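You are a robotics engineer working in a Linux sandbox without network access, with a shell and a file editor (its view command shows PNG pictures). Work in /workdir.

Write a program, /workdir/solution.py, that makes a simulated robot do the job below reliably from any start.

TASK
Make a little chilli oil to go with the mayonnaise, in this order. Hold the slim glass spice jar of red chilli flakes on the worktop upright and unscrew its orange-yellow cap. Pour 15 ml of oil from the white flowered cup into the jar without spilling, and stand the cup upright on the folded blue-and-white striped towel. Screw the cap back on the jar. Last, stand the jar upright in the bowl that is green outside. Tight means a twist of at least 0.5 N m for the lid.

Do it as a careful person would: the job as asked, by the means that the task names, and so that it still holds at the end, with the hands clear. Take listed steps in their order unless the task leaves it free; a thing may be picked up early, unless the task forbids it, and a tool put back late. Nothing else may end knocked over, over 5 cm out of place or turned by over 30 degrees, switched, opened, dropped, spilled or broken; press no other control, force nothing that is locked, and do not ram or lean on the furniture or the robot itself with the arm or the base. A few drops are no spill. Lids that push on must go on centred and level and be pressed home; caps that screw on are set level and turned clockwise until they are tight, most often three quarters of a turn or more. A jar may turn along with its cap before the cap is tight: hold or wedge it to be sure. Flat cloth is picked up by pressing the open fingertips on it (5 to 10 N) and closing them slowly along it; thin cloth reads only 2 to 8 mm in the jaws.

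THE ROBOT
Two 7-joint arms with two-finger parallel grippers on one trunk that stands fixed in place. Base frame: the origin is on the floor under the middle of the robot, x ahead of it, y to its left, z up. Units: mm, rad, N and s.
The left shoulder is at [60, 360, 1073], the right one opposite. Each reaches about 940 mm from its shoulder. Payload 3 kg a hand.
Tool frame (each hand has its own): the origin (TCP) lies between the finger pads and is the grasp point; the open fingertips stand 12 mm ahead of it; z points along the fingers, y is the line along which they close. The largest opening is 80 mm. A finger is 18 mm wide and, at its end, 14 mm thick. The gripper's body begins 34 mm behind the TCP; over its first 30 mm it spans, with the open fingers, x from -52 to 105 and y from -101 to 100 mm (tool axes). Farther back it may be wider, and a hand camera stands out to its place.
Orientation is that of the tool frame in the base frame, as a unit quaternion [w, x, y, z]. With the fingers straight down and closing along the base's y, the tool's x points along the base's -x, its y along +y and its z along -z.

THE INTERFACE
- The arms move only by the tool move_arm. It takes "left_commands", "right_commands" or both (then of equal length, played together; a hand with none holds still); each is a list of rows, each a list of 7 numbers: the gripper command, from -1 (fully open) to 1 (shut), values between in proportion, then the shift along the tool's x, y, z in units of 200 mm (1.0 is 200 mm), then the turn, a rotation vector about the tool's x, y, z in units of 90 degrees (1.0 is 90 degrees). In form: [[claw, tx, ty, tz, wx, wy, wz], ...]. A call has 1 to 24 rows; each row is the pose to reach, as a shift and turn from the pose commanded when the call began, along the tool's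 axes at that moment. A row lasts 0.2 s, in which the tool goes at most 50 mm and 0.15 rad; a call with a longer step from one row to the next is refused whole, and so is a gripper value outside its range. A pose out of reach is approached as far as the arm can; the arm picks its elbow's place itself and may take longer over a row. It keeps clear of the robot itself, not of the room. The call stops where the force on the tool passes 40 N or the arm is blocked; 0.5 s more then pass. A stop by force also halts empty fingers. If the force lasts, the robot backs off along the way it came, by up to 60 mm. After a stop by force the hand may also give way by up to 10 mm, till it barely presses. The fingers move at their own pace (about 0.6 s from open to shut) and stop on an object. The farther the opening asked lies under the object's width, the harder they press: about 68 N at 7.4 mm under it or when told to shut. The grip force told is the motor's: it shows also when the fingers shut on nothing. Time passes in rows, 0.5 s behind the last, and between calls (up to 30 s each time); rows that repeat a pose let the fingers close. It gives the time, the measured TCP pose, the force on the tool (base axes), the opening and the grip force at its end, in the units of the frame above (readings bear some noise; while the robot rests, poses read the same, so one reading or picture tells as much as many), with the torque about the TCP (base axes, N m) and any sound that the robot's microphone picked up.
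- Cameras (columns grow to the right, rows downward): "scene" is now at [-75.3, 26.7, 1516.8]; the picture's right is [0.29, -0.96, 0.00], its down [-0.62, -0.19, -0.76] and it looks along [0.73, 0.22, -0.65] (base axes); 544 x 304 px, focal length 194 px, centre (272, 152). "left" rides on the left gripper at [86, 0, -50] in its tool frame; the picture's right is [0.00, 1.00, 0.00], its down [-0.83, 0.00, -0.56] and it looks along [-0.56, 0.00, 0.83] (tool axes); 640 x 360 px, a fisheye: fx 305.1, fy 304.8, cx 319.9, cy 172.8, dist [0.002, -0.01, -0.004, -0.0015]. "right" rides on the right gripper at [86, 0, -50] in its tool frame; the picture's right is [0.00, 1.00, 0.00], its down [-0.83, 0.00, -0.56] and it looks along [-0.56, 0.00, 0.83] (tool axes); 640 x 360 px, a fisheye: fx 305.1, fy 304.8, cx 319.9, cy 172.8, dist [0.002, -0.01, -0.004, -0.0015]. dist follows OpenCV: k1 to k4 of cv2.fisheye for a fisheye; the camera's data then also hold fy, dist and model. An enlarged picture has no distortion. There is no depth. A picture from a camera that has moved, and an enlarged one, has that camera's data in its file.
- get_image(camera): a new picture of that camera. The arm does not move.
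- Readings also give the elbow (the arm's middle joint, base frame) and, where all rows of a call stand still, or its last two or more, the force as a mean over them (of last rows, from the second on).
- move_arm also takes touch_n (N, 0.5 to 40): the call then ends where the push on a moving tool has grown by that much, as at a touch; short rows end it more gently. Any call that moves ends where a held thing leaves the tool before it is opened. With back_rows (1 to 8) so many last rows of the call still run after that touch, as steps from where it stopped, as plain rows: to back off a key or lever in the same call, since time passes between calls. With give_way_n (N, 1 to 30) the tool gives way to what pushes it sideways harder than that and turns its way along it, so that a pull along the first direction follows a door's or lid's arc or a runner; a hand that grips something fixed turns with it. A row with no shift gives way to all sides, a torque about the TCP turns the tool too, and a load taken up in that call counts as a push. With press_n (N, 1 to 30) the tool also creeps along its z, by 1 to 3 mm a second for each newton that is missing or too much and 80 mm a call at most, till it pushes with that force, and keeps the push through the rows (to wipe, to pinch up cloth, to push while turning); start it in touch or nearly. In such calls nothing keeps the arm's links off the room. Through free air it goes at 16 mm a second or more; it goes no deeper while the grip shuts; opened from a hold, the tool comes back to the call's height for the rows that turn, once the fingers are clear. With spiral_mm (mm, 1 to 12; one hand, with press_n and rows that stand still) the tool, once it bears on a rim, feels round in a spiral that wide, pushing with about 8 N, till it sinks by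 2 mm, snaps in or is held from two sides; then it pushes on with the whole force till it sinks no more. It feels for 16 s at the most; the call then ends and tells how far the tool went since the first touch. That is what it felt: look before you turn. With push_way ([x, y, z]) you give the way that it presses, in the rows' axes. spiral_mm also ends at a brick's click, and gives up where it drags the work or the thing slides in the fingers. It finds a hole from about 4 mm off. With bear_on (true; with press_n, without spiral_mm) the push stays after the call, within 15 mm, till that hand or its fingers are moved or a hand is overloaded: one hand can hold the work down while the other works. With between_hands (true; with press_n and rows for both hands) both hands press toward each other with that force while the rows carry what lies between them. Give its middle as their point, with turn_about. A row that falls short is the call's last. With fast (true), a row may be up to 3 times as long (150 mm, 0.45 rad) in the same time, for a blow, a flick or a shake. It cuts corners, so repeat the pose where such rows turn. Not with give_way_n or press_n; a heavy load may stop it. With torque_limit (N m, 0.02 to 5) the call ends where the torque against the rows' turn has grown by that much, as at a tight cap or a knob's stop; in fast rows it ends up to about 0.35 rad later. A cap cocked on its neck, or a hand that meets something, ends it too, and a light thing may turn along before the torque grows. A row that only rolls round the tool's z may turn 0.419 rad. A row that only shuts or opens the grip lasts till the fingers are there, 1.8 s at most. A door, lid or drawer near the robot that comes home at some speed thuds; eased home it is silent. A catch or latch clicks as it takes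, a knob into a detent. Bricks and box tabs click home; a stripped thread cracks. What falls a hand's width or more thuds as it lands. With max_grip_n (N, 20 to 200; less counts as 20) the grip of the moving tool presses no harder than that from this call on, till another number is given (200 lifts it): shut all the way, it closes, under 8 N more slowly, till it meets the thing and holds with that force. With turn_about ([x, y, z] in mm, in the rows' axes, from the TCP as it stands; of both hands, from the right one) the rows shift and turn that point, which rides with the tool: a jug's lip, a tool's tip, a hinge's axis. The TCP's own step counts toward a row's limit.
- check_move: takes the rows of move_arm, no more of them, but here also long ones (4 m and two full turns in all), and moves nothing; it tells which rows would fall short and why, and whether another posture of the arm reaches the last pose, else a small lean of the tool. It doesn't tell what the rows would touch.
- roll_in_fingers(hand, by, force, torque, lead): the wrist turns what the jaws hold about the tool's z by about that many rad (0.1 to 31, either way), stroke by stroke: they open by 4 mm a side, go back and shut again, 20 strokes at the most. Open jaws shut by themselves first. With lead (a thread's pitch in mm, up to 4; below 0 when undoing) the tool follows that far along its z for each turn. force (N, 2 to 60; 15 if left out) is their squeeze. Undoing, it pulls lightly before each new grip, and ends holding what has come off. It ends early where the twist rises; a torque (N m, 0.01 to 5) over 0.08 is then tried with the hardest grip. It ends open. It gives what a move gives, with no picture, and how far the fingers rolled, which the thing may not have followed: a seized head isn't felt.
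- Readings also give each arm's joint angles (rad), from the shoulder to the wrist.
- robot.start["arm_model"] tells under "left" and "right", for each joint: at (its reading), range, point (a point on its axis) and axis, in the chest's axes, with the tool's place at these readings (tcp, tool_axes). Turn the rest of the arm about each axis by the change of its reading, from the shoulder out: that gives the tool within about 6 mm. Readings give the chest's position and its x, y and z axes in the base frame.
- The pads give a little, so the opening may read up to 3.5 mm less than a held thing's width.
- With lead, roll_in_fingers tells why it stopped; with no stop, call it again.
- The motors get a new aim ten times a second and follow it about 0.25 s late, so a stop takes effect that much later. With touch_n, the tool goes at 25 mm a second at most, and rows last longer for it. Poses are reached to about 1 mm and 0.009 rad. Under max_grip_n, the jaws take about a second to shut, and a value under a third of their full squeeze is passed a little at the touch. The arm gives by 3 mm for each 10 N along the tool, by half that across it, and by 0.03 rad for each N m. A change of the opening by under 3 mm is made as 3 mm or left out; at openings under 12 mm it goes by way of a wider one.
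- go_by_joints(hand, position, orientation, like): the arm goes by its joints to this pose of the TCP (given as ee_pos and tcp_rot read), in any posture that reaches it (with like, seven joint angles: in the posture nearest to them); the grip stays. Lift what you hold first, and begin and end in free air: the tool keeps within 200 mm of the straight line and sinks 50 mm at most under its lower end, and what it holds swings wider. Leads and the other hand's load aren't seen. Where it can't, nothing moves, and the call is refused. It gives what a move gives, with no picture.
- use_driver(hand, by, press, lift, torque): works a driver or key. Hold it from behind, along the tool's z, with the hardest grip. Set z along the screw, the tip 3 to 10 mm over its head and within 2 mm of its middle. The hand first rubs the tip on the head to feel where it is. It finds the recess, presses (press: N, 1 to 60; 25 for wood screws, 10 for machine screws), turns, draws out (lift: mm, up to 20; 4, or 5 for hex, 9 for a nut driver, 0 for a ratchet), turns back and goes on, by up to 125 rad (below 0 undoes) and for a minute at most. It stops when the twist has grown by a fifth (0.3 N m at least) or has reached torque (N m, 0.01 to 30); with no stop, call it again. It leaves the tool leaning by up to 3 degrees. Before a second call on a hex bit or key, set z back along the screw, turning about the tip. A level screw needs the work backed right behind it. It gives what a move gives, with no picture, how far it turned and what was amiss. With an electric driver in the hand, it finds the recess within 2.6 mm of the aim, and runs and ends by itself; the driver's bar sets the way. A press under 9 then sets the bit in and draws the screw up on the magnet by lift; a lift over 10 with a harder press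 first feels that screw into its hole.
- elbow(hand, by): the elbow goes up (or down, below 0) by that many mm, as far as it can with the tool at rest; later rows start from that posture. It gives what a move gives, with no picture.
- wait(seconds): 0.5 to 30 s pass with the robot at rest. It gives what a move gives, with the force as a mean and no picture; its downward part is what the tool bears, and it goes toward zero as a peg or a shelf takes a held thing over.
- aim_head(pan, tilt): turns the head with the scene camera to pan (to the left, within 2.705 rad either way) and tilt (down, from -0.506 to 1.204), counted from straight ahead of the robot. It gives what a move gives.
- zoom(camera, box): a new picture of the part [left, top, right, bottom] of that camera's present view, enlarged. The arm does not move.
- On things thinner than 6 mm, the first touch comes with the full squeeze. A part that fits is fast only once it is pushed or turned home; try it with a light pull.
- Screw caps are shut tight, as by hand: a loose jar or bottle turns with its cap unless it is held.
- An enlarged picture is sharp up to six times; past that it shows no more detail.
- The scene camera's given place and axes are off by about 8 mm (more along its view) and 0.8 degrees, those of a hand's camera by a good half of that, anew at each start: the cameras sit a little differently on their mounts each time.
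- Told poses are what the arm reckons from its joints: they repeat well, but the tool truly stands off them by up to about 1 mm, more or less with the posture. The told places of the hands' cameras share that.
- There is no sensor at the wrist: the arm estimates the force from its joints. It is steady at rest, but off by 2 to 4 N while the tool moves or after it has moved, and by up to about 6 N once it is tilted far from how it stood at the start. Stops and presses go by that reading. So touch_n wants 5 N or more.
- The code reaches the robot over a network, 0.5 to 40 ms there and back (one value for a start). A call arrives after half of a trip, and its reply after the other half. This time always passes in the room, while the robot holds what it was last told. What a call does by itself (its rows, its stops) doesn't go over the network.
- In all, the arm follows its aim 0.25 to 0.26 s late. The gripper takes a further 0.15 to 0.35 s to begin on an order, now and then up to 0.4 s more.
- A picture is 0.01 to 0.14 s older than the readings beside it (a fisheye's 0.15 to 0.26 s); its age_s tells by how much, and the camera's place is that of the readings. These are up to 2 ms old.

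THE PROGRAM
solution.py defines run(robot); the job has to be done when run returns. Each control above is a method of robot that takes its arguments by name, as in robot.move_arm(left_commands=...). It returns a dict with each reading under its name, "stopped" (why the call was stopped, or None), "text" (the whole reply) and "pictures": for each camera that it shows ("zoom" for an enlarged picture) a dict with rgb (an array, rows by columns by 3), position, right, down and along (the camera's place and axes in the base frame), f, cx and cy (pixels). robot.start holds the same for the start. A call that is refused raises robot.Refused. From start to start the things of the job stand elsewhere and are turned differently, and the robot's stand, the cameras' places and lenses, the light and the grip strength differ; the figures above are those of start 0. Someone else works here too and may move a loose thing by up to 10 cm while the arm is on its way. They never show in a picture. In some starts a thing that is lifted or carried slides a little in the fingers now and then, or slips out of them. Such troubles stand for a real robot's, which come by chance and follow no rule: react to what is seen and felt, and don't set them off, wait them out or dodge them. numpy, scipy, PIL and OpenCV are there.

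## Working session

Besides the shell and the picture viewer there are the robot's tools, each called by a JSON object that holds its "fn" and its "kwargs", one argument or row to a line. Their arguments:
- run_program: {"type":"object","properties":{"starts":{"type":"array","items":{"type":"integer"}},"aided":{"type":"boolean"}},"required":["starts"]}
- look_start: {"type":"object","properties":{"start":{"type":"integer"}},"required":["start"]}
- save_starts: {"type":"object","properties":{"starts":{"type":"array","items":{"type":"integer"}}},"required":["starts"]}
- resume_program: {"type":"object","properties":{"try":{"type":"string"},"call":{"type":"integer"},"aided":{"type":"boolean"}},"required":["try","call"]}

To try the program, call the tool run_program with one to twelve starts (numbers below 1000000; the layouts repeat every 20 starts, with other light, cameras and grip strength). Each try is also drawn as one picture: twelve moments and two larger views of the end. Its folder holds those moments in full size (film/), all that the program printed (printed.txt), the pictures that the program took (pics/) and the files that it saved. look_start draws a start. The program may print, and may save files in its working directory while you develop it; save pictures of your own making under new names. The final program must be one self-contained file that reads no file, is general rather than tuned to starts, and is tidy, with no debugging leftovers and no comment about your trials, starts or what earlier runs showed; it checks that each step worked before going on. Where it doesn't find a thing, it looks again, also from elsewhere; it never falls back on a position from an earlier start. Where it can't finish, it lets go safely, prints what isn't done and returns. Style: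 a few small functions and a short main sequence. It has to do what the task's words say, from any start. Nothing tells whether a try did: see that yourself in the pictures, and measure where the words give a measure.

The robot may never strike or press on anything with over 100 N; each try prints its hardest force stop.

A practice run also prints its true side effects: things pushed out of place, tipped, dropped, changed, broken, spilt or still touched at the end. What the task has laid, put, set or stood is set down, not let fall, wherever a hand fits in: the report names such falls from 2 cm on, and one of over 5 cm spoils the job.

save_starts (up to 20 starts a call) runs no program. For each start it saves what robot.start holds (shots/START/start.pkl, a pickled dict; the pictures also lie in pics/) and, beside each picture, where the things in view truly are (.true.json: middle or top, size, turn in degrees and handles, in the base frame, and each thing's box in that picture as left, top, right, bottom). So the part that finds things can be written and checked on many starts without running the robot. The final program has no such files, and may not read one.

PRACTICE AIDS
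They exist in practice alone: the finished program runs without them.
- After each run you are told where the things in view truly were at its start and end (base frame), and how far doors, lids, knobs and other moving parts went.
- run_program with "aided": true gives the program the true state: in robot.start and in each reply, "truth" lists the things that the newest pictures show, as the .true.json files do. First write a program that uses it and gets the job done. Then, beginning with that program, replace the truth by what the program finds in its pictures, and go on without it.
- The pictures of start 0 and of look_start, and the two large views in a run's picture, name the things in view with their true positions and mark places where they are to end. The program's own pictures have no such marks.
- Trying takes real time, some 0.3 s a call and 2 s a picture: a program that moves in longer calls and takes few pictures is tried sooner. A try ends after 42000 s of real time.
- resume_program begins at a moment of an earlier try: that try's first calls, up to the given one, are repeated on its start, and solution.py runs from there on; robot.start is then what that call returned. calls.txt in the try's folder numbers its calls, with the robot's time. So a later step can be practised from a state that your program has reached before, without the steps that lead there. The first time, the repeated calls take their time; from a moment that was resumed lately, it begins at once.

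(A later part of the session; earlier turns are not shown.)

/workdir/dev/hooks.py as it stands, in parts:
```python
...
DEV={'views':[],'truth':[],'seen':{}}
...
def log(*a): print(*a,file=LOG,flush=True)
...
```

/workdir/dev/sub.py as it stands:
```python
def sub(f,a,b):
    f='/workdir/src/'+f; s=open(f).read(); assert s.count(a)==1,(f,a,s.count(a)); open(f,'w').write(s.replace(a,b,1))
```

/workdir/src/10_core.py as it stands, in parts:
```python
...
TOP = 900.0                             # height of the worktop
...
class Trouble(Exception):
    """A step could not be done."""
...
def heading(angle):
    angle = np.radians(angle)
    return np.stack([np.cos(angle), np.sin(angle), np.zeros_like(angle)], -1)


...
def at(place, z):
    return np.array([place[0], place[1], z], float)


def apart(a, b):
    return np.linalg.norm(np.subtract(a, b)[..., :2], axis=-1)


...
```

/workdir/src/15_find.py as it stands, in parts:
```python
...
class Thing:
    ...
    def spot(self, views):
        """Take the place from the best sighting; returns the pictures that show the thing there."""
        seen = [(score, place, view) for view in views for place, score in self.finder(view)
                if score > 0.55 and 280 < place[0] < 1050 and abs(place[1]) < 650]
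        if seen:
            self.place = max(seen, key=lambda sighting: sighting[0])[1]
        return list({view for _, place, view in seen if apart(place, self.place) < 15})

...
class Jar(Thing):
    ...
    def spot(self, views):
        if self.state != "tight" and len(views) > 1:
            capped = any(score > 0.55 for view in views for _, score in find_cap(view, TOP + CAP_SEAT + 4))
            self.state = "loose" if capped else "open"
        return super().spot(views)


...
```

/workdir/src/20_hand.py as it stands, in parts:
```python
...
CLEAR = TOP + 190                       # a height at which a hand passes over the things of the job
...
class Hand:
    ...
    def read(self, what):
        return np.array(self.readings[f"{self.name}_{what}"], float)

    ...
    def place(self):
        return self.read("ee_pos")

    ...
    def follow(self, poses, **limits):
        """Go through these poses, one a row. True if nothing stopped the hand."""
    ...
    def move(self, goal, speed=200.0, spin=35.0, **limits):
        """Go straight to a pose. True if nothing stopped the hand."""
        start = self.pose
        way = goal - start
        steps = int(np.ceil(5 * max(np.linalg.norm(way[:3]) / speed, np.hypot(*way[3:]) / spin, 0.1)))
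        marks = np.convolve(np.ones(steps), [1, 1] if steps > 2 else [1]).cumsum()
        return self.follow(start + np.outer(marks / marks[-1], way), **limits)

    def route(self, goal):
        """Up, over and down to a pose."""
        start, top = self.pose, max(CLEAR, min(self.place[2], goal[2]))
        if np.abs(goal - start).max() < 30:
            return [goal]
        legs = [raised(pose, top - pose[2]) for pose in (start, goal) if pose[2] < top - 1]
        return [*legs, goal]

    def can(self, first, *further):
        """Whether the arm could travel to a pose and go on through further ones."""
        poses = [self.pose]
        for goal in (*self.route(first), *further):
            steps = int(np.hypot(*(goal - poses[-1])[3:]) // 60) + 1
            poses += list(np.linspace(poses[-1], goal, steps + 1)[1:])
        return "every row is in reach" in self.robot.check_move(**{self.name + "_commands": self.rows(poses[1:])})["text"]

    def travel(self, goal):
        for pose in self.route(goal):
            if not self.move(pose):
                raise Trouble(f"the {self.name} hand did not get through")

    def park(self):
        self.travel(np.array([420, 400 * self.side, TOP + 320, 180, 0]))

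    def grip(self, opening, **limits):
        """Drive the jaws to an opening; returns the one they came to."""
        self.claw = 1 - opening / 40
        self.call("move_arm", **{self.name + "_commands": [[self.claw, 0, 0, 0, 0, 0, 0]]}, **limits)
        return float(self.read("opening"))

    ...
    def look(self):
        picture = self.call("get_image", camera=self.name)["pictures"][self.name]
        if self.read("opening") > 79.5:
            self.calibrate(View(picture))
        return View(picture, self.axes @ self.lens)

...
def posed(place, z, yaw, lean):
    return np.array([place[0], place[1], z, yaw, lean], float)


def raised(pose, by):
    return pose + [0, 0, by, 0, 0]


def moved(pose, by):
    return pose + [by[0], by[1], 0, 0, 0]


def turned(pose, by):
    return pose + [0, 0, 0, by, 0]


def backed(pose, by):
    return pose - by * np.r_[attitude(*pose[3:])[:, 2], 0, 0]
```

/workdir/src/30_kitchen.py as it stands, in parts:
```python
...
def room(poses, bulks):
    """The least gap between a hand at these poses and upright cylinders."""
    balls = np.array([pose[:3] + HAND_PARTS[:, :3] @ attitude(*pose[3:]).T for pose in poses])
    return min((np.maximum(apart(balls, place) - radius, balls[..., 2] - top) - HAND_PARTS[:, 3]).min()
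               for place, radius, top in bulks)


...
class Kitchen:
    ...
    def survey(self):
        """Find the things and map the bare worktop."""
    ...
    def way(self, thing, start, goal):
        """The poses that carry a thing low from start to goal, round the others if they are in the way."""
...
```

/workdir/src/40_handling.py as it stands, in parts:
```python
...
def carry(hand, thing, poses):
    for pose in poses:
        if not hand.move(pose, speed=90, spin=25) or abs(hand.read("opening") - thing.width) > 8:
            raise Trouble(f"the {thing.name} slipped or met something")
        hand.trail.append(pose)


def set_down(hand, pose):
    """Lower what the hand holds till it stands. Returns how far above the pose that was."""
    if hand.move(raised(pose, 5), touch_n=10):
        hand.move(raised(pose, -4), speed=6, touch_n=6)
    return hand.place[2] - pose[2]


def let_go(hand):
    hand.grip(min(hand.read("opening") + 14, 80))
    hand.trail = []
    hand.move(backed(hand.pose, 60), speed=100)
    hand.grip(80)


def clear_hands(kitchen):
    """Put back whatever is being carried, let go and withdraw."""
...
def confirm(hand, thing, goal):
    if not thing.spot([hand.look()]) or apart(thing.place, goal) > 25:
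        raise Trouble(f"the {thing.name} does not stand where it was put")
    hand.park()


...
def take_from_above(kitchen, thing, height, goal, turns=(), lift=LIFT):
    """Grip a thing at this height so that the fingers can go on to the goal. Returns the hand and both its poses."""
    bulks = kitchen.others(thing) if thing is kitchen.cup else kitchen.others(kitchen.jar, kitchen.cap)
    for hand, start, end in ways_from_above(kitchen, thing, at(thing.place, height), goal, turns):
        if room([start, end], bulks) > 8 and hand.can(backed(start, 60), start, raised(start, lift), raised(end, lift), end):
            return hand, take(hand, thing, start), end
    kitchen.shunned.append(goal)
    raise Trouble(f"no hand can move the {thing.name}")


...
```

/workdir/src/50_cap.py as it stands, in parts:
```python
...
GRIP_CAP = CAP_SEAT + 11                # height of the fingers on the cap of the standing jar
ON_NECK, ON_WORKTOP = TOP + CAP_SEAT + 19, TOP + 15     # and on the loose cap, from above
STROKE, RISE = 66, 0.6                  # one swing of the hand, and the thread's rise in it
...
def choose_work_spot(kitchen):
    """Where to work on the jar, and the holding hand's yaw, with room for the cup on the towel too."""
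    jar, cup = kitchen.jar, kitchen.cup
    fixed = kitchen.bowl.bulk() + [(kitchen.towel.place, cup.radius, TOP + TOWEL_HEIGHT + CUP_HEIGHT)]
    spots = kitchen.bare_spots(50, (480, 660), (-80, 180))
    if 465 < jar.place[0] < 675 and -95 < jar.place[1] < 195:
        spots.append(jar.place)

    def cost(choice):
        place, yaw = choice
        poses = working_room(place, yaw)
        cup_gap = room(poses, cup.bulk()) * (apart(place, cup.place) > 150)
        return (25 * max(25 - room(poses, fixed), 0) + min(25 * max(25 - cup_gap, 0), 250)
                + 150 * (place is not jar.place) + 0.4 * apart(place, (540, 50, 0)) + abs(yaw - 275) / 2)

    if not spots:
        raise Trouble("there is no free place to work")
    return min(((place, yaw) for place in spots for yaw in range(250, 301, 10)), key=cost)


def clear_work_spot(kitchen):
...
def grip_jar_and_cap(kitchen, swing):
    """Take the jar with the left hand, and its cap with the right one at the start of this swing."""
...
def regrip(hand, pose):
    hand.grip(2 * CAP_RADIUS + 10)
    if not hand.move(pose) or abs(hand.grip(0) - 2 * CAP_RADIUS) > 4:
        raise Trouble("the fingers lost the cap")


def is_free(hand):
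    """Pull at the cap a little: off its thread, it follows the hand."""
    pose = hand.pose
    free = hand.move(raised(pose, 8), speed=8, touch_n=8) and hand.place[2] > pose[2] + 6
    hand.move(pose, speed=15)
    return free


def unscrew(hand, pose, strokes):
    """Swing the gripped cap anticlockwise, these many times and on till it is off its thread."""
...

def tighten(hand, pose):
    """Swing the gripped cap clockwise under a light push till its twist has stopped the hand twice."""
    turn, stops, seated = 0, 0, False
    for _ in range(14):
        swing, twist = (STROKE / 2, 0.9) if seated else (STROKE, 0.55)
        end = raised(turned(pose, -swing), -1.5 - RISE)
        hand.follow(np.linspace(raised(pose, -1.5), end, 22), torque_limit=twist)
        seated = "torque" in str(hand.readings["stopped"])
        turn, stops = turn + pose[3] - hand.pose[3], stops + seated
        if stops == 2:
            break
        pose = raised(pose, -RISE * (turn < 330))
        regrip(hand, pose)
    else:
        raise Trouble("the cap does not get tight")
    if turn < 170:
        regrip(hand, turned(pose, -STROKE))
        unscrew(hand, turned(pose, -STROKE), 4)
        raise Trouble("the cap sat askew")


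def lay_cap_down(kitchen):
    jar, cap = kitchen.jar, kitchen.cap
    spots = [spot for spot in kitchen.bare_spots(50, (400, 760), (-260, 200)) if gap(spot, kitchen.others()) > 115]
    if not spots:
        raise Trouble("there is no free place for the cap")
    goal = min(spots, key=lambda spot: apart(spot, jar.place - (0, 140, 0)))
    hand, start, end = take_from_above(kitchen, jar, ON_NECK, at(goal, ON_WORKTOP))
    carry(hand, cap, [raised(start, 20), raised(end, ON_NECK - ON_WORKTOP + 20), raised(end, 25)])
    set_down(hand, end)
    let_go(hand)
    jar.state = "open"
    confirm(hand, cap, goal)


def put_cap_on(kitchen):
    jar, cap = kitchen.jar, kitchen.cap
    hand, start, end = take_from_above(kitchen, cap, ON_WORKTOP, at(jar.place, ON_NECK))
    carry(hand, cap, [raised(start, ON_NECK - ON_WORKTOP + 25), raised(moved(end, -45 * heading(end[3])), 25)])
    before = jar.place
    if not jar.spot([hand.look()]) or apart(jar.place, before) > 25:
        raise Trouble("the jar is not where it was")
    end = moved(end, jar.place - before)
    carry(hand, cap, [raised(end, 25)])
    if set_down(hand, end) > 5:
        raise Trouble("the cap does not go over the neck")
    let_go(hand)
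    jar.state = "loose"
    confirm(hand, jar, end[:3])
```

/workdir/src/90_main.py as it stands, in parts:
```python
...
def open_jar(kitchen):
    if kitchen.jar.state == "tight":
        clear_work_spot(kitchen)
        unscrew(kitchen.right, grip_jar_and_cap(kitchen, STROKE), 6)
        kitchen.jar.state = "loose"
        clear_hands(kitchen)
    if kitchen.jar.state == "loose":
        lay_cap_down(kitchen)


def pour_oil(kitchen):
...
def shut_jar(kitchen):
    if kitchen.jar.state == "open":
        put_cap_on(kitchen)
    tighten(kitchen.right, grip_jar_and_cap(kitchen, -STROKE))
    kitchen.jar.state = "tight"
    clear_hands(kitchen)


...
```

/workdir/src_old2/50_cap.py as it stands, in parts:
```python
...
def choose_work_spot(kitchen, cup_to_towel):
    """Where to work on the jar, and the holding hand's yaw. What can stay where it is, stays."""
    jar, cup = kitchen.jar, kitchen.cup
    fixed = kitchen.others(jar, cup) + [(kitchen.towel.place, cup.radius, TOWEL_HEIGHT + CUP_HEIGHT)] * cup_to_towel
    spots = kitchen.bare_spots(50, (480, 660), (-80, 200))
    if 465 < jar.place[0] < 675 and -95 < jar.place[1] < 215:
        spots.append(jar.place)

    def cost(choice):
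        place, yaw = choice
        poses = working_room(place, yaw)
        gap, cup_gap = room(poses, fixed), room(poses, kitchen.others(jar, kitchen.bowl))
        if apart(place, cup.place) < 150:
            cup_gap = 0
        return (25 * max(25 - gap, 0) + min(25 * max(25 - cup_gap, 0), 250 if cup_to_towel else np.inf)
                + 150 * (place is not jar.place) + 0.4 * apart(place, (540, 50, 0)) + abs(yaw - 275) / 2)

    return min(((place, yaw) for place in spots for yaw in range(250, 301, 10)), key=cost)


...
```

```bash
cd /workdir; python3 - <<'E'
exec(open('dev/sub.py').read())
sub('20_hand.py','''        """Whether the arm could travel to a pose and go on through further ones."""
        poses = [self.pose]
        for goal in (*self.route(first), *further):
''','''        """Whether the arm could travel to a pose, go on through further ones and rise from the last."""
        poses, last = [self.pose], further[-1]
        for goal in (*self.route(first), *further, raised(last, max(CLEAR - last[2], 0))):
''')
sub('40_handling.py','''        if room([start, end], bulks) > 8 and hand.can(backed(start, 60), start, raised(start, lift), raised(end, lift), end):
''','''        if room([start, end], bulks) > 8 and hand.can(backed(start, 60), start, raised(start, lift), raised(end, lift),
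                                                      end, backed(end, 60)):
''')
sub('50_cap.py','''(480, 660), (-80, 180))
    if 465 < jar.place[0] < 675 and -95 < jar.place[1] < 195:''','''(480, 660), (-80, 200))
    if 465 < jar.place[0] < 675 and -95 < jar.place[1] < 215:''')
s=open('src/50_cap.py').read()
a=s.index('def is_free'); b=s.index('def tighten')
s=s[:a]+'''def unscrew(hand, pose):
    """Swing the gripped cap anticlockwise, a little more than a full turn in all."""
    for stroke in range(6):
        if stroke:
            regrip(hand, raised(pose, stroke * RISE))
        if not hand.move(raised(turned(pose, STROKE), (stroke + 1) * RISE), spin=25):
            raise Trouble("the cap does not turn")


'''+s[b:]
a=s.index('def tighten'); b=s.index('def lay_cap_down')
s=s[:a]+'''def tighten(hand, pose):
    """Swing the gripped cap clockwise under a light push till its twist has stopped the hand twice. Returns the turn."""
    turn, stops, seated = 0, 0, False
    for _ in range(14):
        swing, twist = (STROKE / 2, 0.9) if seated else (STROKE, 0.55)
        end = raised(turned(pose, -swing), -1.5 - RISE)
        hand.follow(np.linspace(raised(pose, -1.5), end, 22), torque_limit=twist)
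        seated = "torque" in str(hand.readings["stopped"])
        turn, stops = turn + pose[3] - hand.pose[3], stops + seated
        if stops == 2:
            return turn
        pose = raised(pose, -RISE * (turn < 330))
        regrip(hand, pose)
    raise Trouble("the cap does not get tight")


def sight_mouth(kitchen, hand, pose):
    """Hold the cap just beyond the jar and look at the open mouth. Returns how far off that was."""
    jar, before = kitchen.jar, kitchen.jar.place
    carry(hand, kitchen.cap, [raised(moved(pose, -45 * heading(pose[3])), 25)])
    if not jar.spot([hand.look()]) or apart(jar.place, before) > 25:
        raise Trouble("the open jar does not show under the cap")
    return jar.place - before


'''+s[b:]
open('src/50_cap.py','w').write(s)
sub('50_cap.py','''    carry(hand, cap, [raised(start, 20), raised(end, ON_NECK - ON_WORKTOP + 20), raised(end, 25)])
    set_down(hand, end)
    let_go(hand)
    jar.state = "open"
''','''    carry(hand, cap, [raised(start, 25)])
    jar.state = "open"
    sight_mouth(kitchen, hand, start)
    carry(hand, cap, [raised(end, ON_NECK - ON_WORKTOP + 25), raised(end, 25)])
    set_down(hand, end)
    let_go(hand)
''')
sub('50_cap.py','''    carry(hand, cap, [raised(start, ON_NECK - ON_WORKTOP + 25), raised(moved(end, -45 * heading(end[3])), 25)])
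    before = jar.place
    if not jar.spot([hand.look()]) or apart(jar.place, before) > 25:
        raise Trouble("the jar is not where it was")
    end = moved(end, jar.place - before)
''','''    carry(hand, cap, [raised(start, ON_NECK - ON_WORKTOP + 25)])
    end = moved(end, sight_mouth(kitchen, hand, end))
''')
sub('90_main.py','''        clear_work_spot(kitchen)
        unscrew(kitchen.right, grip_jar_and_cap(kitchen, STROKE), 6)
        kitchen.jar.state = "loose"
        clear_hands(kitchen)
    if kitchen.jar.state == "loose":
        lay_cap_down(kitchen)
''','''        clear_work_spot(kitchen)
    if kitchen.jar.state != "open":
        pose = grip_jar_and_cap(kitchen, STROKE)
        kitchen.jar.state = "loose"
        unscrew(kitchen.right, pose)
        clear_hands(kitchen)
        lay_cap_down(kitchen)
''')
sub('90_main.py','''    tighten(kitchen.right, grip_jar_and_cap(kitchen, -STROKE))
    kitchen.jar.state = "tight"
    clear_hands(kitchen)
''','''    turn = tighten(kitchen.right, grip_jar_and_cap(kitchen, -STROKE))
    clear_hands(kitchen)
    if turn < 170:
        open_jar(kitchen)
        raise Trouble("the cap sat askew")
    kitchen.jar.state = "tight"
''')
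E
cat > dev/t_weigh.py <<'E'
def weigh(k,name):
    if name=='open_jar':
        for j,S in (((612,41),(820,110)),((586,113),(820,110)),((698,226),(870,160)),((671,88),(870,160)),((665,194),(870,160))):
            if apart(k.jar.place[:2],j)<12: DEV['S']=at(S,TOP+18)
    S=DEV.get('S')
    if name not in('open_jar','stand_jar_in_bowl') or S is None: return
    jar=k.jar; home=jar.place.copy(); goal=at(S+[-15,10,0],TOP+18+GRIP_CAP)
    for _ in range(2):
      try:
        hand,start,end=take_from_above(k,jar,TOP+GRIP_CAP,goal,lift=15)
        carry(hand,jar,[raised(start,33),*k.way(jar,raised(start,33),raised(end,15))]); set_down(hand,end); let_go(hand); hand.park()
        p=posed(S+[-150,0,0],TOP+230,180,5)
        k.left.travel(p); v=k.left.look(); cv2.imwrite(f'weigh_{name}.png',v.rgb[...,::-1]); k.left.park()
        hand.travel(backed(end,60)); hand.grip(55); hand.move(end,touch_n=10); hand.grip(0)
        carry(hand,jar,[raised(end,15),*k.way(jar,raised(end,15),raised(start,33))]); set_down(hand,start); let_go(hand); confirm(hand,jar,home); return
      except Trouble as e: print('weigh',e); clear_hands(k); k.survey(); k.shunned=[]
DEV['before']=weigh
E
bash dev/build.sh dev/hooks.py dev/t_weigh.py
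```

```text
(no output)
```

{"fn": "run_program", "kwargs": {
  "starts": [1,7,9,17,0,14],
  "aided": true
}}

```text
start 1: the program ran to its end; ended at 731 s after 415 calls; force stops 1, the hardest at 40 N; side effects: chilli flakes jar tipped; picture: runs/017_start1/film.png
truly, at the start (base frame, mm): chilli flakes jar middle [612.0, 41.0, 950.0], turned -46.0 degrees; flowered cup middle [486.0, -168.0, 943.0], turned 72.0 degrees; folded tea towel middle [526.0, 390.0, 908.0], turned 119.0 degrees; dip bowl top [425.0, -448.0, 908.0], turned 28.0 degrees; lid middle [612.0, 41.0, 994.0], turned -46.0 degrees; speed dial middle [782.0, -391.0, 1269.0], turned to 0.0 degrees (shut 0.0, open 160.0); kitchen scale tare button middle [734.0, 55.0, 919.0], slid to -0.0 (shut 0.0, open 2.0); stick blender middle [769.0, -396.0, 1171.0], turned -70.0 degrees; kitchen scale middle [820.0, 110.0, 909.0], turned -90.0 degrees; kettle lid middle [976.0, 364.0, 1115.0], turned to -0.0 degrees (shut 0.0, open 82.0); kettle switch middle [902.0, 282.0, 938.0], turned to 0.0 degrees (shut 0.0, open 14.0)
truly, at the end (base frame, mm): chilli flakes jar middle [607.0, -35.0, 922.0], turned 20.0 degrees; flowered cup middle [517.0, 397.0, 959.0], turned 43.0 degrees; folded tea towel middle [526.0, 390.0, 908.0], turned 119.0 degrees; dip bowl top [425.0, -448.0, 908.0], turned 28.0 degrees; green bowl middle [425.0, -448.0, 934.0], turned 28.0 degrees; stick blender middle [769.0, -396.0, 1171.0], turned -70.0 degrees; blender shaft middle [720.0, -413.0, 1000.0], turned -70.0 degrees; speed dial middle [782.0, -391.0, 1269.0], turned to 0.0 degrees (shut 0.0, open 160.0); blending beaker middle [693.0, -423.0, 977.0], turned -90.0 degrees
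truly, parts that move: speed dial turns from 0 (shut) to 160 (open) degrees: 0 at the start, 0 to 0 on the way, 0 at the end; kitchen scale tare button slides from 0 (shut) to 2 (open) mm: -0 at the start, -0 to -0 on the way, -0 at the end; kettle lid turns from 0 (shut) to 82 (open) degrees: -0 at the start, -0 to -0 on the way, -0 at the end; kettle switch turns from 0 (shut) to 14 (open) degrees: 0 at the start, 0 to 0 on the way, 0 at the end; socket switch turns from -9 (shut) to 9 (open) degrees: 9 at the start, 9 to 9 on the way, 9 at the end; blender turbo key slides from 0 (shut) to 2 (open) mm: -0 at the start, -0 to -0 on the way, -0 at the end; blender on key slides from 0 (shut) to 2 (open) mm: -0 at the start, -0 to -0 on the way, -0 at the end; top drawer slides from 0 (shut) to 475 (open) mm: 0 at the start, 0 to 0 on the way, 0 at the end
shut_jar: the fingers lost the cap
shut_jar: the fingers lost the cap
shut_jar: the cap is nowhere to be seen
shut_jar: the cap is nowhere to be seen
shut_jar: the cap is nowhere to be seen
t 731 depths [np.float64(22.26), np.float64(22.22), np.float64(17.15)]
Not done: shut jar, stand jar in bowl

start 7: the program ran to its end; ended at 713 s after 405 calls; force stops 0; side effects: none; picture: runs/017_start7/film.png
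truly, at the start (base frame, mm): chilli flakes jar middle [698.0, 226.0, 950.0], turned 44.0 degrees; flowered cup middle [516.0, 15.0, 943.0], turned -1.0 degrees; folded tea towel middle [488.0, 344.0, 908.0], turned -14.0 degrees; dip bowl top [488.0, -365.0, 908.0], turned -141.0 degrees; stick blender middle [819.0, -346.0, 1171.0], turned -70.0 degrees; lid middle [698.0, 226.0, 994.0], turned 44.0 degrees; blender shaft middle [770.0, -363.0, 1000.0], turned -70.0 degrees; green bowl middle [488.0, -365.0, 934.0], turned -141.0 degrees; blending beaker middle [743.0, -373.0, 977.0], turned -90.0 degrees
truly, at the end (base frame, mm): chilli flakes jar middle [661.0, -112.0, 950.0], turned -29.0 degrees; flowered cup middle [490.0, 356.0, 959.0], turned 0.0 degrees; folded tea towel middle [489.0, 344.0, 908.0], turned -14.0 degrees; dip bowl top [488.0, -365.0, 908.0], turned -141.0 degrees; green bowl middle [488.0, -365.0, 934.0], turned -141.0 degrees; blender turbo key middle [795.0, -354.0, 1203.0], slid to -0.0 (shut 0.0, open 2.0); blender on key middle [801.0, -352.0, 1227.0], slid to -0.0 (shut 0.0, open 2.0); stick blender middle [819.0, -346.0, 1171.0], turned -70.0 degrees; blender shaft middle [770.0, -363.0, 1000.0], turned -70.0 degrees; blending beaker middle [743.0, -373.0, 977.0], turned -90.0 degrees; speed dial middle [832.0, -341.0, 1269.0], turned to 0.0 degrees (shut 0.0, open 160.0); lid middle [661.0, -112.0, 994.0], turned 91.0 degrees
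truly, parts that move: kitchen scale tare button slides from 0 (shut) to 2 (open) mm: -0 at the start, -0 to -0 on the way, -0 at the end; socket switch turns from -9 (shut) to 9 (open) degrees: 9 at the start, 9 to 9 on the way, 9 at the end; kettle switch turns from 0 (shut) to 14 (open) degrees: 0 at the start, 0 to 0 on the way, 0 at the end; kettle lid turns from 0 (shut) to 82 (open) degrees: -0 at the start, -0 to -0 on the way, -0 at the end; top drawer slides from 0 (shut) to 475 (open) mm: 0 at the start, 0 to 0 on the way, 0 at the end; blender turbo key slides from 0 (shut) to 2 (open) mm: -0 at the start, -0 to -0 on the way, -0 at the end; blender on key slides from 0 (shut) to 2 (open) mm: -0 at the start, -0 to -0 on the way, -0 at the end; second drawer slides from 0 (shut) to 475 (open) mm: 0 at the start, 0 to 0 on the way, 0 at the end
shut_jar: the cap does not go over the neck
shut_jar: the cap does not go over the neck
shut_jar: the cap does not go over the neck
shut_jar: the cap does not go over the neck
shut_jar: the fingers lost the cap
t 713 depths [np.float64(24.5), np.float64(24.77), np.float64(20.37)]
Not done: shut jar, stand jar in bowl

start 9: the program ran to its end; ended at 850 s after 428 calls; force stops 0; side effects: none; picture: runs/017_start9/film.png
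truly, at the start (base frame, mm): chilli flakes jar middle [671.0, 88.0, 950.0], turned -118.0 degrees; flowered cup middle [462.0, 12.0, 943.0], turned 30.0 degrees; folded tea towel middle [449.0, 365.0, 908.0], turned 150.0 degrees; dip bowl top [461.0, -377.0, 908.0], turned 50.0 degrees; blender turbo key middle [795.0, -354.0, 1203.0], slid to -0.0 (shut 0.0, open 2.0); blender on key middle [801.0, -352.0, 1227.0], slid to -0.0 (shut 0.0, open 2.0); stick blender middle [819.0, -346.0, 1171.0], turned -70.0 degrees; speed dial middle [832.0, -341.0, 1269.0], turned to 0.0 degrees (shut 0.0, open 160.0); blender shaft middle [770.0, -363.0, 1000.0], turned -70.0 degrees; blending beaker middle [743.0, -373.0, 977.0], turned -90.0 degrees; lid middle [671.0, 88.0, 994.0], turned -118.0 degrees; green bowl middle [461.0, -377.0, 934.0], turned 50.0 degrees; blender cord middle [909.0, -269.0, 957.0]
truly, at the end (base frame, mm): chilli flakes jar middle [664.0, 102.0, 950.0], turned 19.0 degrees; flowered cup middle [447.0, 375.0, 959.0], turned 20.0 degrees; folded tea towel middle [449.0, 365.0, 908.0], turned 150.0 degrees; dip bowl top [461.0, -377.0, 908.0], turned 50.0 degrees; green bowl middle [461.0, -377.0, 934.0], turned 50.0 degrees; blender turbo key middle [795.0, -354.0, 1203.0], slid to -0.0 (shut 0.0, open 2.0); blender on key middle [801.0, -352.0, 1227.0], slid to -0.0 (shut 0.0, open 2.0); stick blender middle [819.0, -346.0, 1171.0], turned -70.0 degrees; blender shaft middle [770.0, -363.0, 1000.0], turned -70.0 degrees; blending beaker middle [743.0, -373.0, 977.0], turned -90.0 degrees; speed dial middle [832.0, -341.0, 1269.0], turned to 0.0 degrees (shut 0.0, open 160.0); lid middle [664.0, 102.0, 994.0], turned 126.0 degrees
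truly, parts that move: blender turbo key slides from 0 (shut) to 2 (open) mm: -0 at the start, -0 to -0 on the way, -0 at the end; blender on key slides from 0 (shut) to 2 (open) mm: -0 at the start, -0 to -0 on the way, -0 at the end; speed dial turns from 0 (shut) to 160 (open) degrees: 0 at the start, 0 to 0 on the way, 0 at the end; kitchen scale tare button slides from 0 (shut) to 2 (open) mm: -0 at the start, -0 to -0 on the way, -0 at the end; socket switch turns from -9 (shut) to 9 (open) degrees: 9 at the start, 9 to 9 on the way, 9 at the end; kettle switch turns from 0 (shut) to 14 (open) degrees: 0 at the start, 0 to 0 on the way, 0 at the end; kettle lid turns from 0 (shut) to 82 (open) degrees: -0 at the start, -0 to -0 on the way, -0 at the end; top drawer slides from 0 (shut) to 475 (open) mm: 0 at the start, 0 to 0 on the way, 0 at the end
shut_jar: the cap does not go over the neck
shut_jar: the cap does not go over the neck
shut_jar: the fingers lost the cap
shut_jar: the jar is not where it was
shut_jar: the cap does not get tight
t 850 depths [np.float64(26.34), np.float64(25.53), np.float64(21.49)]
Not done: shut jar, stand jar in bowl

start 17: the program ran to its end; ended at 766 s after 427 calls; force stops 1, the hardest at 40 N; side effects: chilli flakes jar tipped; picture: runs/017_start17/film.png
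truly, at the start (base frame, mm): chilli flakes jar middle [586.0, 113.0, 950.0], turned 126.0 degrees; flowered cup middle [377.0, -58.0, 943.0], turned -76.0 degrees; folded tea towel middle [543.0, 339.0, 908.0], turned 78.0 degrees; dip bowl top [455.0, -329.0, 908.0], turned 97.0 degrees; lid middle [586.0, 113.0, 994.0], turned 126.0 degrees; blender on key middle [751.0, -402.0, 1227.0], slid to -0.0 (shut 0.0, open 2.0); blender turbo key middle [745.0, -404.0, 1203.0], slid to -0.0 (shut 0.0, open 2.0); speed dial middle [782.0, -391.0, 1269.0], turned to 0.0 degrees (shut 0.0, open 160.0); stick blender middle [769.0, -396.0, 1171.0], turned -70.0 degrees; green bowl middle [455.0, -329.0, 934.0], turned 97.0 degrees
truly, at the end (base frame, mm): chilli flakes jar middle [522.0, -96.0, 922.0], turned 45.0 degrees; flowered cup middle [553.0, 343.0, 959.0], turned -41.0 degrees; folded tea towel middle [543.0, 339.0, 908.0], turned 78.0 degrees; dip bowl top [455.0, -329.0, 908.0], turned 97.0 degrees; green bowl middle [455.0, -329.0, 934.0], turned 97.0 degrees; stick blender middle [769.0, -396.0, 1171.0], turned -70.0 degrees; speed dial middle [782.0, -391.0, 1269.0], turned to 0.0 degrees (shut 0.0, open 160.0); blender shaft middle [720.0, -413.0, 1000.0], turned -70.0 degrees; blending beaker middle [693.0, -422.0, 977.0], turned -90.0 degrees; lid middle [554.0, -127.0, 922.0], turned -135.0 degrees
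truly, parts that move: blender on key slides from 0 (shut) to 2 (open) mm: -0 at the start, -0 to -0 on the way, -0 at the end; blender turbo key slides from 0 (shut) to 2 (open) mm: -0 at the start, -0 to -0 on the way, -0 at the end; speed dial turns from 0 (shut) to 160 (open) degrees: 0 at the start, 0 to 0 on the way, 0 at the end; kitchen scale tare button slides from 0 (shut) to 2 (open) mm: -0 at the start, -0 to -0 on the way, -0 at the end; socket switch turns from -9 (shut) to 9 (open) degrees: 9 at the start, 9 to 9 on the way, 9 at the end; kettle lid turns from 0 (shut) to 82 (open) degrees: -0 at the start, -0 to -0 on the way, -0 at the end; kettle switch turns from 0 (shut) to 14 (open) degrees: 0 at the start, 0 to 0 on the way, 0 at the end; top drawer slides from 0 (shut) to 475 (open) mm: 0 at the start, 0 to 0 on the way, 0 at the end
shut_jar: the cap does not go over the neck
shut_jar: the fingers lost the cap
shut_jar: the fingers lost the cap
shut_jar: the cap is nowhere to be seen
shut_jar: the cap is nowhere to be seen
t 766 depths [np.float64(22.72), np.float64(22.79), np.float64(18.13)]
Not done: shut jar, stand jar in bowl

start 0: the program ran to its end; ended at 500 s after 299 calls; force stops 0; side effects: none; picture: runs/017_start0/film.png
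truly, at the start (base frame, mm): chilli flakes jar middle [907.0, 316.0, 950.0], turned 56.0 degrees; flowered cup middle [587.0, -34.0, 943.0], turned 12.0 degrees; folded tea towel middle [704.0, 458.0, 908.0], turned 158.0 degrees; dip bowl top [692.0, -241.0, 908.0], turned -164.0 degrees; green bowl middle [692.0, -241.0, 934.0], turned -164.0 degrees
truly, at the end (base frame, mm): chilli flakes jar middle [577.0, 270.0, 950.0], turned 47.0 degrees; flowered cup middle [584.0, -32.0, 943.0], turned 11.0 degrees; folded tea towel middle [704.0, 458.0, 908.0], turned 158.0 degrees; dip bowl top [692.0, -241.0, 908.0], turned -164.0 degrees; green bowl middle [692.0, -241.0, 934.0], turned -164.0 degrees
truly, parts that move: kitchen scale tare button slides from 0 (shut) to 2 (open) mm: -0 at the start, -0 to -0 on the way, -0 at the end; kettle switch turns from 0 (shut) to 14 (open) degrees: 0 at the start, 0 to 0 on the way, 0 at the end; kettle lid turns from 0 (shut) to 82 (open) degrees: -0 at the start, -0 to -0 on the way, -0 at the end; top drawer slides from 0 (shut) to 475 (open) mm: 0 at the start, 0 to 0 on the way, 0 at the end
open_jar: the right hand did not get through
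open_jar: the right hand did not get through
open_jar: the right hand did not get through
open_jar: the jar is not where it was
pour_oil: there is no free way for the cup
pour_oil: there is no free way for the cup
pour_oil: there is no free way for the cup
pour_oil: there is no free way for the cup
pour_oil: there is no free way for the cup
t 500 depths [np.float64(23.81), np.float64(23.8), np.float64(23.82), np.float64(23.79), np.float64(23.79)]
Not done: pour oil, stand cup on towel, shut jar, stand jar in bowl

start 14: the program ran to its end; ended at 480 s after 266 calls; force stops 0; side effects: none; picture: runs/017_start14/film.png
truly, at the start (base frame, mm): chilli flakes jar middle [677.0, -17.0, 950.0], turned -9.0 degrees; flowered cup middle [644.0, -209.0, 943.0], turned -20.0 degrees; folded tea towel middle [522.0, 145.0, 908.0], turned 155.0 degrees; dip bowl top [555.0, -545.0, 908.0], turned 43.0 degrees; lid middle [677.0, -17.0, 994.0], turned -9.0 degrees; blender on key middle [851.0, -502.0, 1227.0], slid to -0.0 (shut 0.0, open 2.0); blender turbo key middle [845.0, -504.0, 1203.0], slid to -0.0 (shut 0.0, open 2.0)
truly, at the end (base frame, mm): chilli flakes jar middle [555.0, -546.0, 958.0], turned -61.0 degrees; flowered cup middle [524.0, 150.0, 959.0], turned -1.0 degrees; folded tea towel middle [522.0, 145.0, 908.0], turned 155.0 degrees; dip bowl top [555.0, -545.0, 908.0], turned 43.0 degrees; lid middle [555.0, -546.0, 1002.0], turned 67.0 degrees; green bowl middle [555.0, -545.0, 934.0], turned 43.0 degrees; blender turbo key middle [845.0, -504.0, 1203.0], slid to -0.0 (shut 0.0, open 2.0); blender on key middle [851.0, -502.0, 1227.0], slid to -0.0 (shut 0.0, open 2.0)
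truly, parts that move: blender on key slides from 0 (shut) to 2 (open) mm: -0 at the start, -0 to -0 on the way, -0 at the end; blender turbo key slides from 0 (shut) to 2 (open) mm: -0 at the start, -0 to -0 on the way, -0 at the end; kitchen scale tare button slides from 0 (shut) to 2 (open) mm: -0 at the start, -0 to -0 on the way, -0 at the end; top drawer slides from 0 (shut) to 475 (open) mm: 0 at the start, 0 to 0 on the way, 0 at the end; socket switch turns from -9 (shut) to 9 (open) degrees: 9 at the start, 9 to 9 on the way, 9 at the end; second drawer slides from 0 (shut) to 475 (open) mm: 0 at the start, 0 to 0 on the way, 0 at the end; kettle switch turns from 0 (shut) to 14 (open) degrees: 0 at the start, 0 to 0 on the way, 0 at the end; speed dial turns from 0 (shut) to 160 (open) degrees: 0 at the start, 0 to 0 on the way, 0 at the end
t 480 depths [np.float64(25.4), np.float64(25.37), np.float64(25.43), np.float64(20.21)]
All done.
```

```bash
cd /workdir; cat > dev/lg.sh <<'E'
#!/bin/bash
# lg.sh RUN STEP FROM TO [width]
sed -n "/===== $2/,\$p" runs/$1/log.txt | grep -v "^  view\|park/\|/park" | sed 's/persist\///g; s/take_from_above/tfa/; s/STOP stopped in/STOP/; s/the force on the tool changed.*/touch/; s/; the commanded.*//; s/([a-z]* hand)://; s/  */ /g; s/\[ /[/g' | sed -n "$3,$4p" | cut -c1-${5:-150}
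E
chmod +x dev/lg.sh; dev/lg.sh 017_start14 shut_jar 1 62 | sed 's/shut_jar\///'
```

```text
===== shut_jar
311.0 r take/sight/travel [541.4 -220. 1089.9 195.9 -0.2] op 80.0 F [-1.3 -1.5 0.1] Mz -0.15 
312.7 r take/sight/travel [541.1 -220.2 974.9 196.4 0.2] op 80.0 F [-1.5 -2.1 1.5] Mz 0.02 
 spot cap 1 [541.4 -219.7 909. ] err -0.4 0.2
314.0 r put_cap_on/tfa/take/grip [541. -220.2 974.9 196.4 0.2] op 52.9 F [-1.7 -2.2 1.5] Mz 0.02 
315.3 r put_cap_on/tfa/take [541.6 -219.6 950.1 196.4 0.2] op 52.9 F [-1. -0.1 1.6] Mz 0.09 
317.6 r put_cap_on/tfa/take [541.2 -219.6 915.1 196. -0.2] op 52.9 F [-2.1 -1.1 1.8] Mz 0.02 {'touch_n': 12} 
319.3 r put_cap_on/tfa/take/grip [541. -219.7 915.2 196.4 -0.4] op 37.6 F [-1.2 -1.3 1.4] Mz -0.14 
321.8 r put_cap_on/carry [541.5 -219.4 1029.1 196. 0.1] op 37.6 F [-1.1 0.3 -1.1] Mz -0.1 
325.3 r put_cap_on/sight_mouth/carry [680.8 -61. 1028.4 205.5 -0. ] op 37.6 F [-2.8 -2.1 -0.5] Mz -0.03 
 spot jar 1 [640.7 -80.5 1000. ] open err -0.9 0.2
327.2 r put_cap_on/carry [640.9 -80.3 1028.8 206.1 -0.1] op 37.6 F [0.9 -1.1 0. ] Mz -0.02 
329.0 r put_cap_on/set_down [640.8 -80.7 1009.5 205.5 -0.1] op 37.6 F [-0.3 0.1 1.9] Mz -0.26 {'touch_n': 10} 
331.4 r put_cap_on/set_down [640.6 -80.8 1003.7 205.7 -0.1] op 37.6 F [-0.8 -1.6 1.6] Mz -0.03 {'touch_n': 6} STOP row 9 touch
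332.5 r put_cap_on/let_go/grip [640.6 -80.7 1003.7 205.7 -0.1] op 51.8 F [-0.8 -1.5 1.5] Mz -0.03 
334.4 r put_cap_on/let_go [640.6 -80.9 1063.5 205.7 -0.1] op 51.8 F [-1.8 -0.4 0. ] Mz -0.12 
335.6 r put_cap_on/let_go/grip [640.6 -80.9 1063.5 205.7 -0.1] op 79.6 F [-2. -0.5 -0.1] Mz -0.12 
 spot jar 1 [639.9 -81. 998. ] loose err -0.3 0.9
344.5 l take/sight/travel [671.8 6.4 1090.2 250.1 84.1] op 80.0 F [-1.2 4. 2.6] Mz 0.71 
346.2 l take/sight/travel [671.6 6.7 972.2 250.1 84.1] op 80.0 F [-1.6 3.6 1.2] Mz 0.8 
 spot jar 1 [641. -78.7 998. ] loose err -3.5 0.2
347.4 l grip_jar_and_cap/take/grip [671.6 6.8 972.2 250.1 84.1] op 52.9 F [-1.7 3.4 1.2] Mz 0.8 
349.4 l grip_jar_and_cap/take [654.5 -41.5 967.1 249.6 84.1] op 52.9 F [-2.7 3.7 1. ] Mz 0.74 
351.7 l grip_jar_and_cap/take [642. -75.1 962.8 250.1 83.6] op 52.9 F [-1.9 2.9 0.8] Mz 0.75 {'touch_n': 12} 
353.4 l grip_jar_and_cap/take/grip [642.2 -75.1 962.9 250.2 83.6] op 41.9 F [-1.9 3.1 3.6] Mz 0.76 
356.9 r take/sight/travel [620.6 -145.1 1090.5 252.8 -25.1] op 79.6 F [-1.5 -1.7 0.9] Mz -0.02 
 spot jar 1 [639.8 -81.2 998. ] loose err -0.7 0.4
358.1 r grip_jar_and_cap/take/grip [620.4 -145.2 1090.7 252.8 -25.1] op 52.6 F [-1.5 -1.7 0.9] Mz -0.04 
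360.4 r grip_jar_and_cap/take/travel [652.8 -126.1 1089.9 286. -49.8] op 52.6 F [-2.5 -1.9 0.4] Mz 0.1 
361.8 r grip_jar_and_cap/take/travel [652.6 -124.9 1037.6 286.1 -50. ] op 52.6 F [-2.1 -1.4 0.8] Mz -0.09 
363.1 r grip_jar_and_cap/take [647.2 -106.8 1022. 286.1 -50. ] op 52.6 F [-1.9 -1.6 1.1] Mz 0.02 
365.4 r grip_jar_and_cap/take [639.6 -81.6 999.7 286.1 -49.7] op 52.6 F [-0.9 -2.9 2.4] Mz -0.03 {'touch_n': 12} 
367.1 r grip_jar_and_cap/take/grip [639.7 -81.7 999.9 286.1 -49.7] op 38.5 F [-1.1 -3.1 3.2] Mz -0.11 
374.8 r tighten [640.1 -81.5 998.8 219.9 -50.1] op 38.5 F [-3.3 -3.2 7.2] Mz 0.09 {'torque_limit': 0.55} 
376.4 r tighten/regrip/grip [639.9 -81.5 998.8 219.9 -50.1] op 48.6 F [-2.1 -1. 2.1] Mz 0.1 
379.5 r tighten/regrip [639.7 -79.9 997.5 285.7 -50.1] op 48.6 F [-1.4 -1.7 1.7] Mz -0.03 
380.9 r tighten/regrip/grip [640. -80.8 997.7 286.1 -50. ] op 39.0 F [-1.4 -1.3 0.3] Mz 0.03 
386.2 r tighten [639.8 -81.1 997. 219.9 -50.4] op 39.0 F [0. 0.5 3.5] Mz 0.18 {'torque_limit': 0.55} 
388.2 r tighten/regrip/grip [639.8 -81.1 996.9 219.8 -50.4] op 49.0 F [-2. -0.3 0.1] Mz 0.17 
391.4 r tighten/regrip [639.8 -80.9 997.7 286. -49.8] op 49.0 F [-3.2 0.3 -0.4] Mz -0.16 
392.8 r tighten/regrip/grip [639.6 -80.9 997.8 286. -49.8] op 38.9 F [-2.7 0.3 -0.4] Mz -0.15 
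398.1 r tighten [639.8 -81.2 997.3 219.7 -50.2] op 38.9 F [0.4 0.8 5.3] Mz 0.21 {'torque_limit': 0.55} 
400.1 r tighten/regrip/grip [639.8 -81.2 997.2 219.7 -50.2] op 48.9 F [-2.1 -0.7 2.4] Mz 0.16 
403.2 r tighten/regrip [639.6 -80.7 996.8 286. -49.9] op 48.9 F [-2. -2. 1.] Mz -0.18 
405.1 r tighten/regrip/grip [640.1 -80.7 996.3 286.3 -49.9] op 38.5 F [-2.9 -2.3 1.8] Mz -0.28 
410.8 r tighten [639.7 -81.1 995.7 240.1 -50. ] op 38.5 F [-1.7 -0.7 1. ] Mz 0.16 {'torque_limit': 0.55} STOP row 17 the torque grew by the a
411.9 r tighten/regrip/grip [639.7 -81.1 995.8 240.1 -50. ] op 48.6 F [-1.8 -0.7 1.2] Mz 0.17 
414.5 r tighten/regrip [639.9 -81.3 997.4 285.8 -49.7] op 48.6 F [-2.1 -1.2 -1. ] Mz 0.03 
416.1 r tighten/regrip/grip [639.6 -81.1 997.1 286.1 -50. ] op 38.9 F [-2.1 -1.8 1.3] Mz -0.05 
423.3 r tighten [638.5 -81.5 996.8 257.5 -50. ] op 38.9 F [-2.9 -0.9 1.2] Mz 0.22 {'torque_limit': 0.9} STOP row 22 the torque grew by the am
424.4 r clear_hands/let_go/grip [638.4 -81.5 996.8 257.2 -50.1] op 52.8 F [-2.4 -1.1 0.4] Mz 0.02 
426.4 r clear_hands/let_go [628.6 -126.4 1035.5 257.3 -50.1] op 52.8 F [-2.6 0. 0.4] Mz -0.02 
427.5 r clear_hands/let_go/grip [628.6 -126.4 1035.5 257.3 -50.1] op 79.8 F [-2.5 0.1 0.3] Mz -0.02 
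433.7 l clear_hands/let_go/grip [641.3 -75.4 962.8 247.8 83.7] op 55.9 F [-2.3 3.6 1.4] Mz 0.84 
435.4 l clear_hands/let_go [663.6 -20.2 969.7 247.8 83.7] op 55.9 F [-1.9 3.7 1.6] Mz 0.77 
436.5 l clear_hands/let_go/grip [663.7 -20.2 969.6 247.8 83.7] op 80.0 F [-2.1 3.5 1.6] Mz 0.78 
===== stand_jar_in_bowl
446.2 r take/sight/travel [640.9 -81.2 1090.6 205.4 -0.1] op 79.8 F [-0.8 -0.4 -0.4] Mz -0.06 
447.3 r take/sight/travel [639.5 -81.9 1056. 205.9 -0.1] op 79.8 F [-1. -2.4 -0.4] Mz -0.08 
 spot jar 1 [638.8 -81.5 994. ] tight err -0.1 0.6
448.5 r stand_jar_in_bowl/tfa/take/grip [639.5 -81.9 1056. 205.9 -0.1] op 52.8 F [-1. -2.5 -0.4] Mz -0.08 
449.9 r stand_jar_in_bowl/tfa/take [638.9 -81.1 1031.3 205.4 0.4] op 52.8 F [0. -0.2 1. ] Mz 0.06 
```

```bash
cd /workdir; dev/lg.sh 017_start1 shut_jar 8 50 | sed 's/shut_jar\///' | grep -v "take/\|let_go"; for s in 7 9 17; do dev/lg.sh 017_start$s shut_jar 9 14 | grep "spot\|set_down"; done
```

```text
316.5 r put_cap_on/carry [641.3 -100. 1029.4 203.7 0.4] op 37.8 F [0.4 0.2 -0.7] Mz 0.04 
319.6 r put_cap_on/sight_mouth/carry [647.4 66.1 1027.7 216. -0. ] op 37.8 F [0.5 -1.2 0.2] Mz -0.12 
 spot jar 1 [613.1 39.3 1000. ] open err -0.5 -1.3
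321.5 r put_cap_on/carry [613. 39.5 1029. 216. -0.3] op 37.8 F [0.6 1.3 0.5] Mz -0.02 
323.2 r put_cap_on/set_down [613.7 39.5 1009.1 216.1 -0. ] op 37.8 F [1.7 -0.1 1.9] Mz -0.05 {'touch_n': 10} 
326.0 r put_cap_on/set_down [613.4 39.4 1003.7 216.1 0.1] op 37.8 F [1.2 0.3 1.1] Mz 0.01 {'touch_n': 6} STOP row 11 touch
 spot jar 1 [612.1 39.5 998. ] loose err 0.2 -0.5
 spot jar 1 [610.8 39.3 998. ] loose err 1.1 0.9
344.2 l grip_jar_and_cap/take [624.4 75.7 966.4 250. 83.8] op 53.1 F [-1. -1.5 0.1] Mz 0.06 
346.5 l grip_jar_and_cap/take [611.6 43.7 963.1 250. 83.8] op 53.1 F [0. -2.9 1.5] Mz -0.03 {'touch_n': 12} 
 spot jar 1 [610.1 40.2 998. ] loose err 0.7 -0.4
358.5 r grip_jar_and_cap/take [617.3 14.5 1022.6 285.8 -50.1] op 52.8 F [1.4 0.8 -1.6] Mz 0.36 
360.8 r grip_jar_and_cap/take [609.6 39.4 999.7 285.8 -49.6] op 52.8 F [0.9 0.9 -1.4] Mz 0.41 {'touch_n': 12} 
367.7 r tighten [609.9 39.9 999.1 220. -50. ] op 38.7 F [3.9 -1.4 1.7] Mz -0.11 {'torque_limit': 0.55} 
369.5 r tighten/regrip/grip [610.2 40. 999. 220.1 -49.9] op 48.6 F [1.3 1.4 -1.9] Mz -0.12 
372.6 r tighten/regrip [609.7 40.8 996.6 285.7 -50.1] op 48.6 F [-0.9 1.5 -2.4] Mz 0.12 
374.0 r tighten/regrip/grip [609.8 40.6 996.8 285.7 -50.2] op 38.7 F [4.3 1.6 -2.1] Mz 0.22 
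379.3 r tighten [611.1 40.4 996.2 220.1 -50.1] op 38.7 F [5.7 1.6 -1. ] Mz -0.01 {'torque_limit': 0.55} 
381.3 r tighten/regrip/grip [612.2 41.1 996.3 220.3 -50. ] op 48.9 F [-0.2 -0.1 -1.3] Mz -0.03 
384.4 r tighten/regrip [607.5 39.1 998.5 286. -49.6] op 48.9 F [0.7 1.1 -2.3] Mz 0.28 
386.0 r tighten/regrip/grip [609.1 38.4 998.9 285.8 -49.7] op 38.7 F [4.7 0.5 -2.7] Mz 0.02 
391.3 r tighten [609.9 39.6 998.4 220. -50.2] op 38.7 F [6.1 -0.1 2.9] Mz -0.17 {'torque_limit': 0.55} 
393.1 r tighten/regrip/grip [610.4 39.4 998.3 220. -50.2] op 48.6 F [1.2 1.5 -1.4] Mz -0.16 
396.2 r tighten/regrip [608.1 41.9 995.4 286.2 -50. ] op 48.6 F [0.5 1. -2. ] Mz 0.14 
397.8 r tighten/regrip/grip [609.2 41.1 995.7 285.8 -49.9] op 39.0 F [2.9 1.7 -2.2] Mz 0.2 
403.1 r tighten [609.4 40.5 995.3 221.6 -50.1] op 39.0 F [8.3 -0.4 1. ] Mz 0.97 {'torque_limit': 0.55} 
404.5 r tighten/regrip/grip [609.7 40.6 995.3 221.3 -50.3] op 49.2 F [0.9 -0.3 -1.1] Mz 0.31 
407.6 r tighten/regrip [609.1 40.5 997.5 284.6 -49.5] op 49.2 F [0.5 0.8 -1.6] Mz 0.12 
409.2 r tighten/regrip/grip [610.1 40.3 997.7 285. -49.5] op 39.0 F [2.9 1.8 -2.9] Mz 0.16 
 spot jar 1 [660.4 -81.4 1000. ] open err -0.2 -0.6
342.2 r shut_jar/put_cap_on/set_down [660.5 -81.2 1015. 205.3 -0. ] op 37.8 F [0. -0.4 1.4] Mz -0.01 {'touch_n': 10} STOP row 2 touch
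 spot jar 1 [671.8 89.2 1000. ] open err 0.3 0.1
325.0 l shut_jar/put_cap_on/set_down [671.9 88.5 1013.9 156.2 -0.4] op 38.0 F [0.6 0.5 -0.4] Mz 0.02 {'touch_n': 10} STOP row 3 touch
 spot jar 1 [541.6 -0.3 1000. ] open err -0.3 -0.6
349.0 r shut_jar/put_cap_on/set_down [541.4 -0.6 1014.6 216.6 -0.1] op 37.8 F [1.3 0.6 -0.4] Mz -0.09 {'touch_n': 10} STOP row 2 the force on the tool
```

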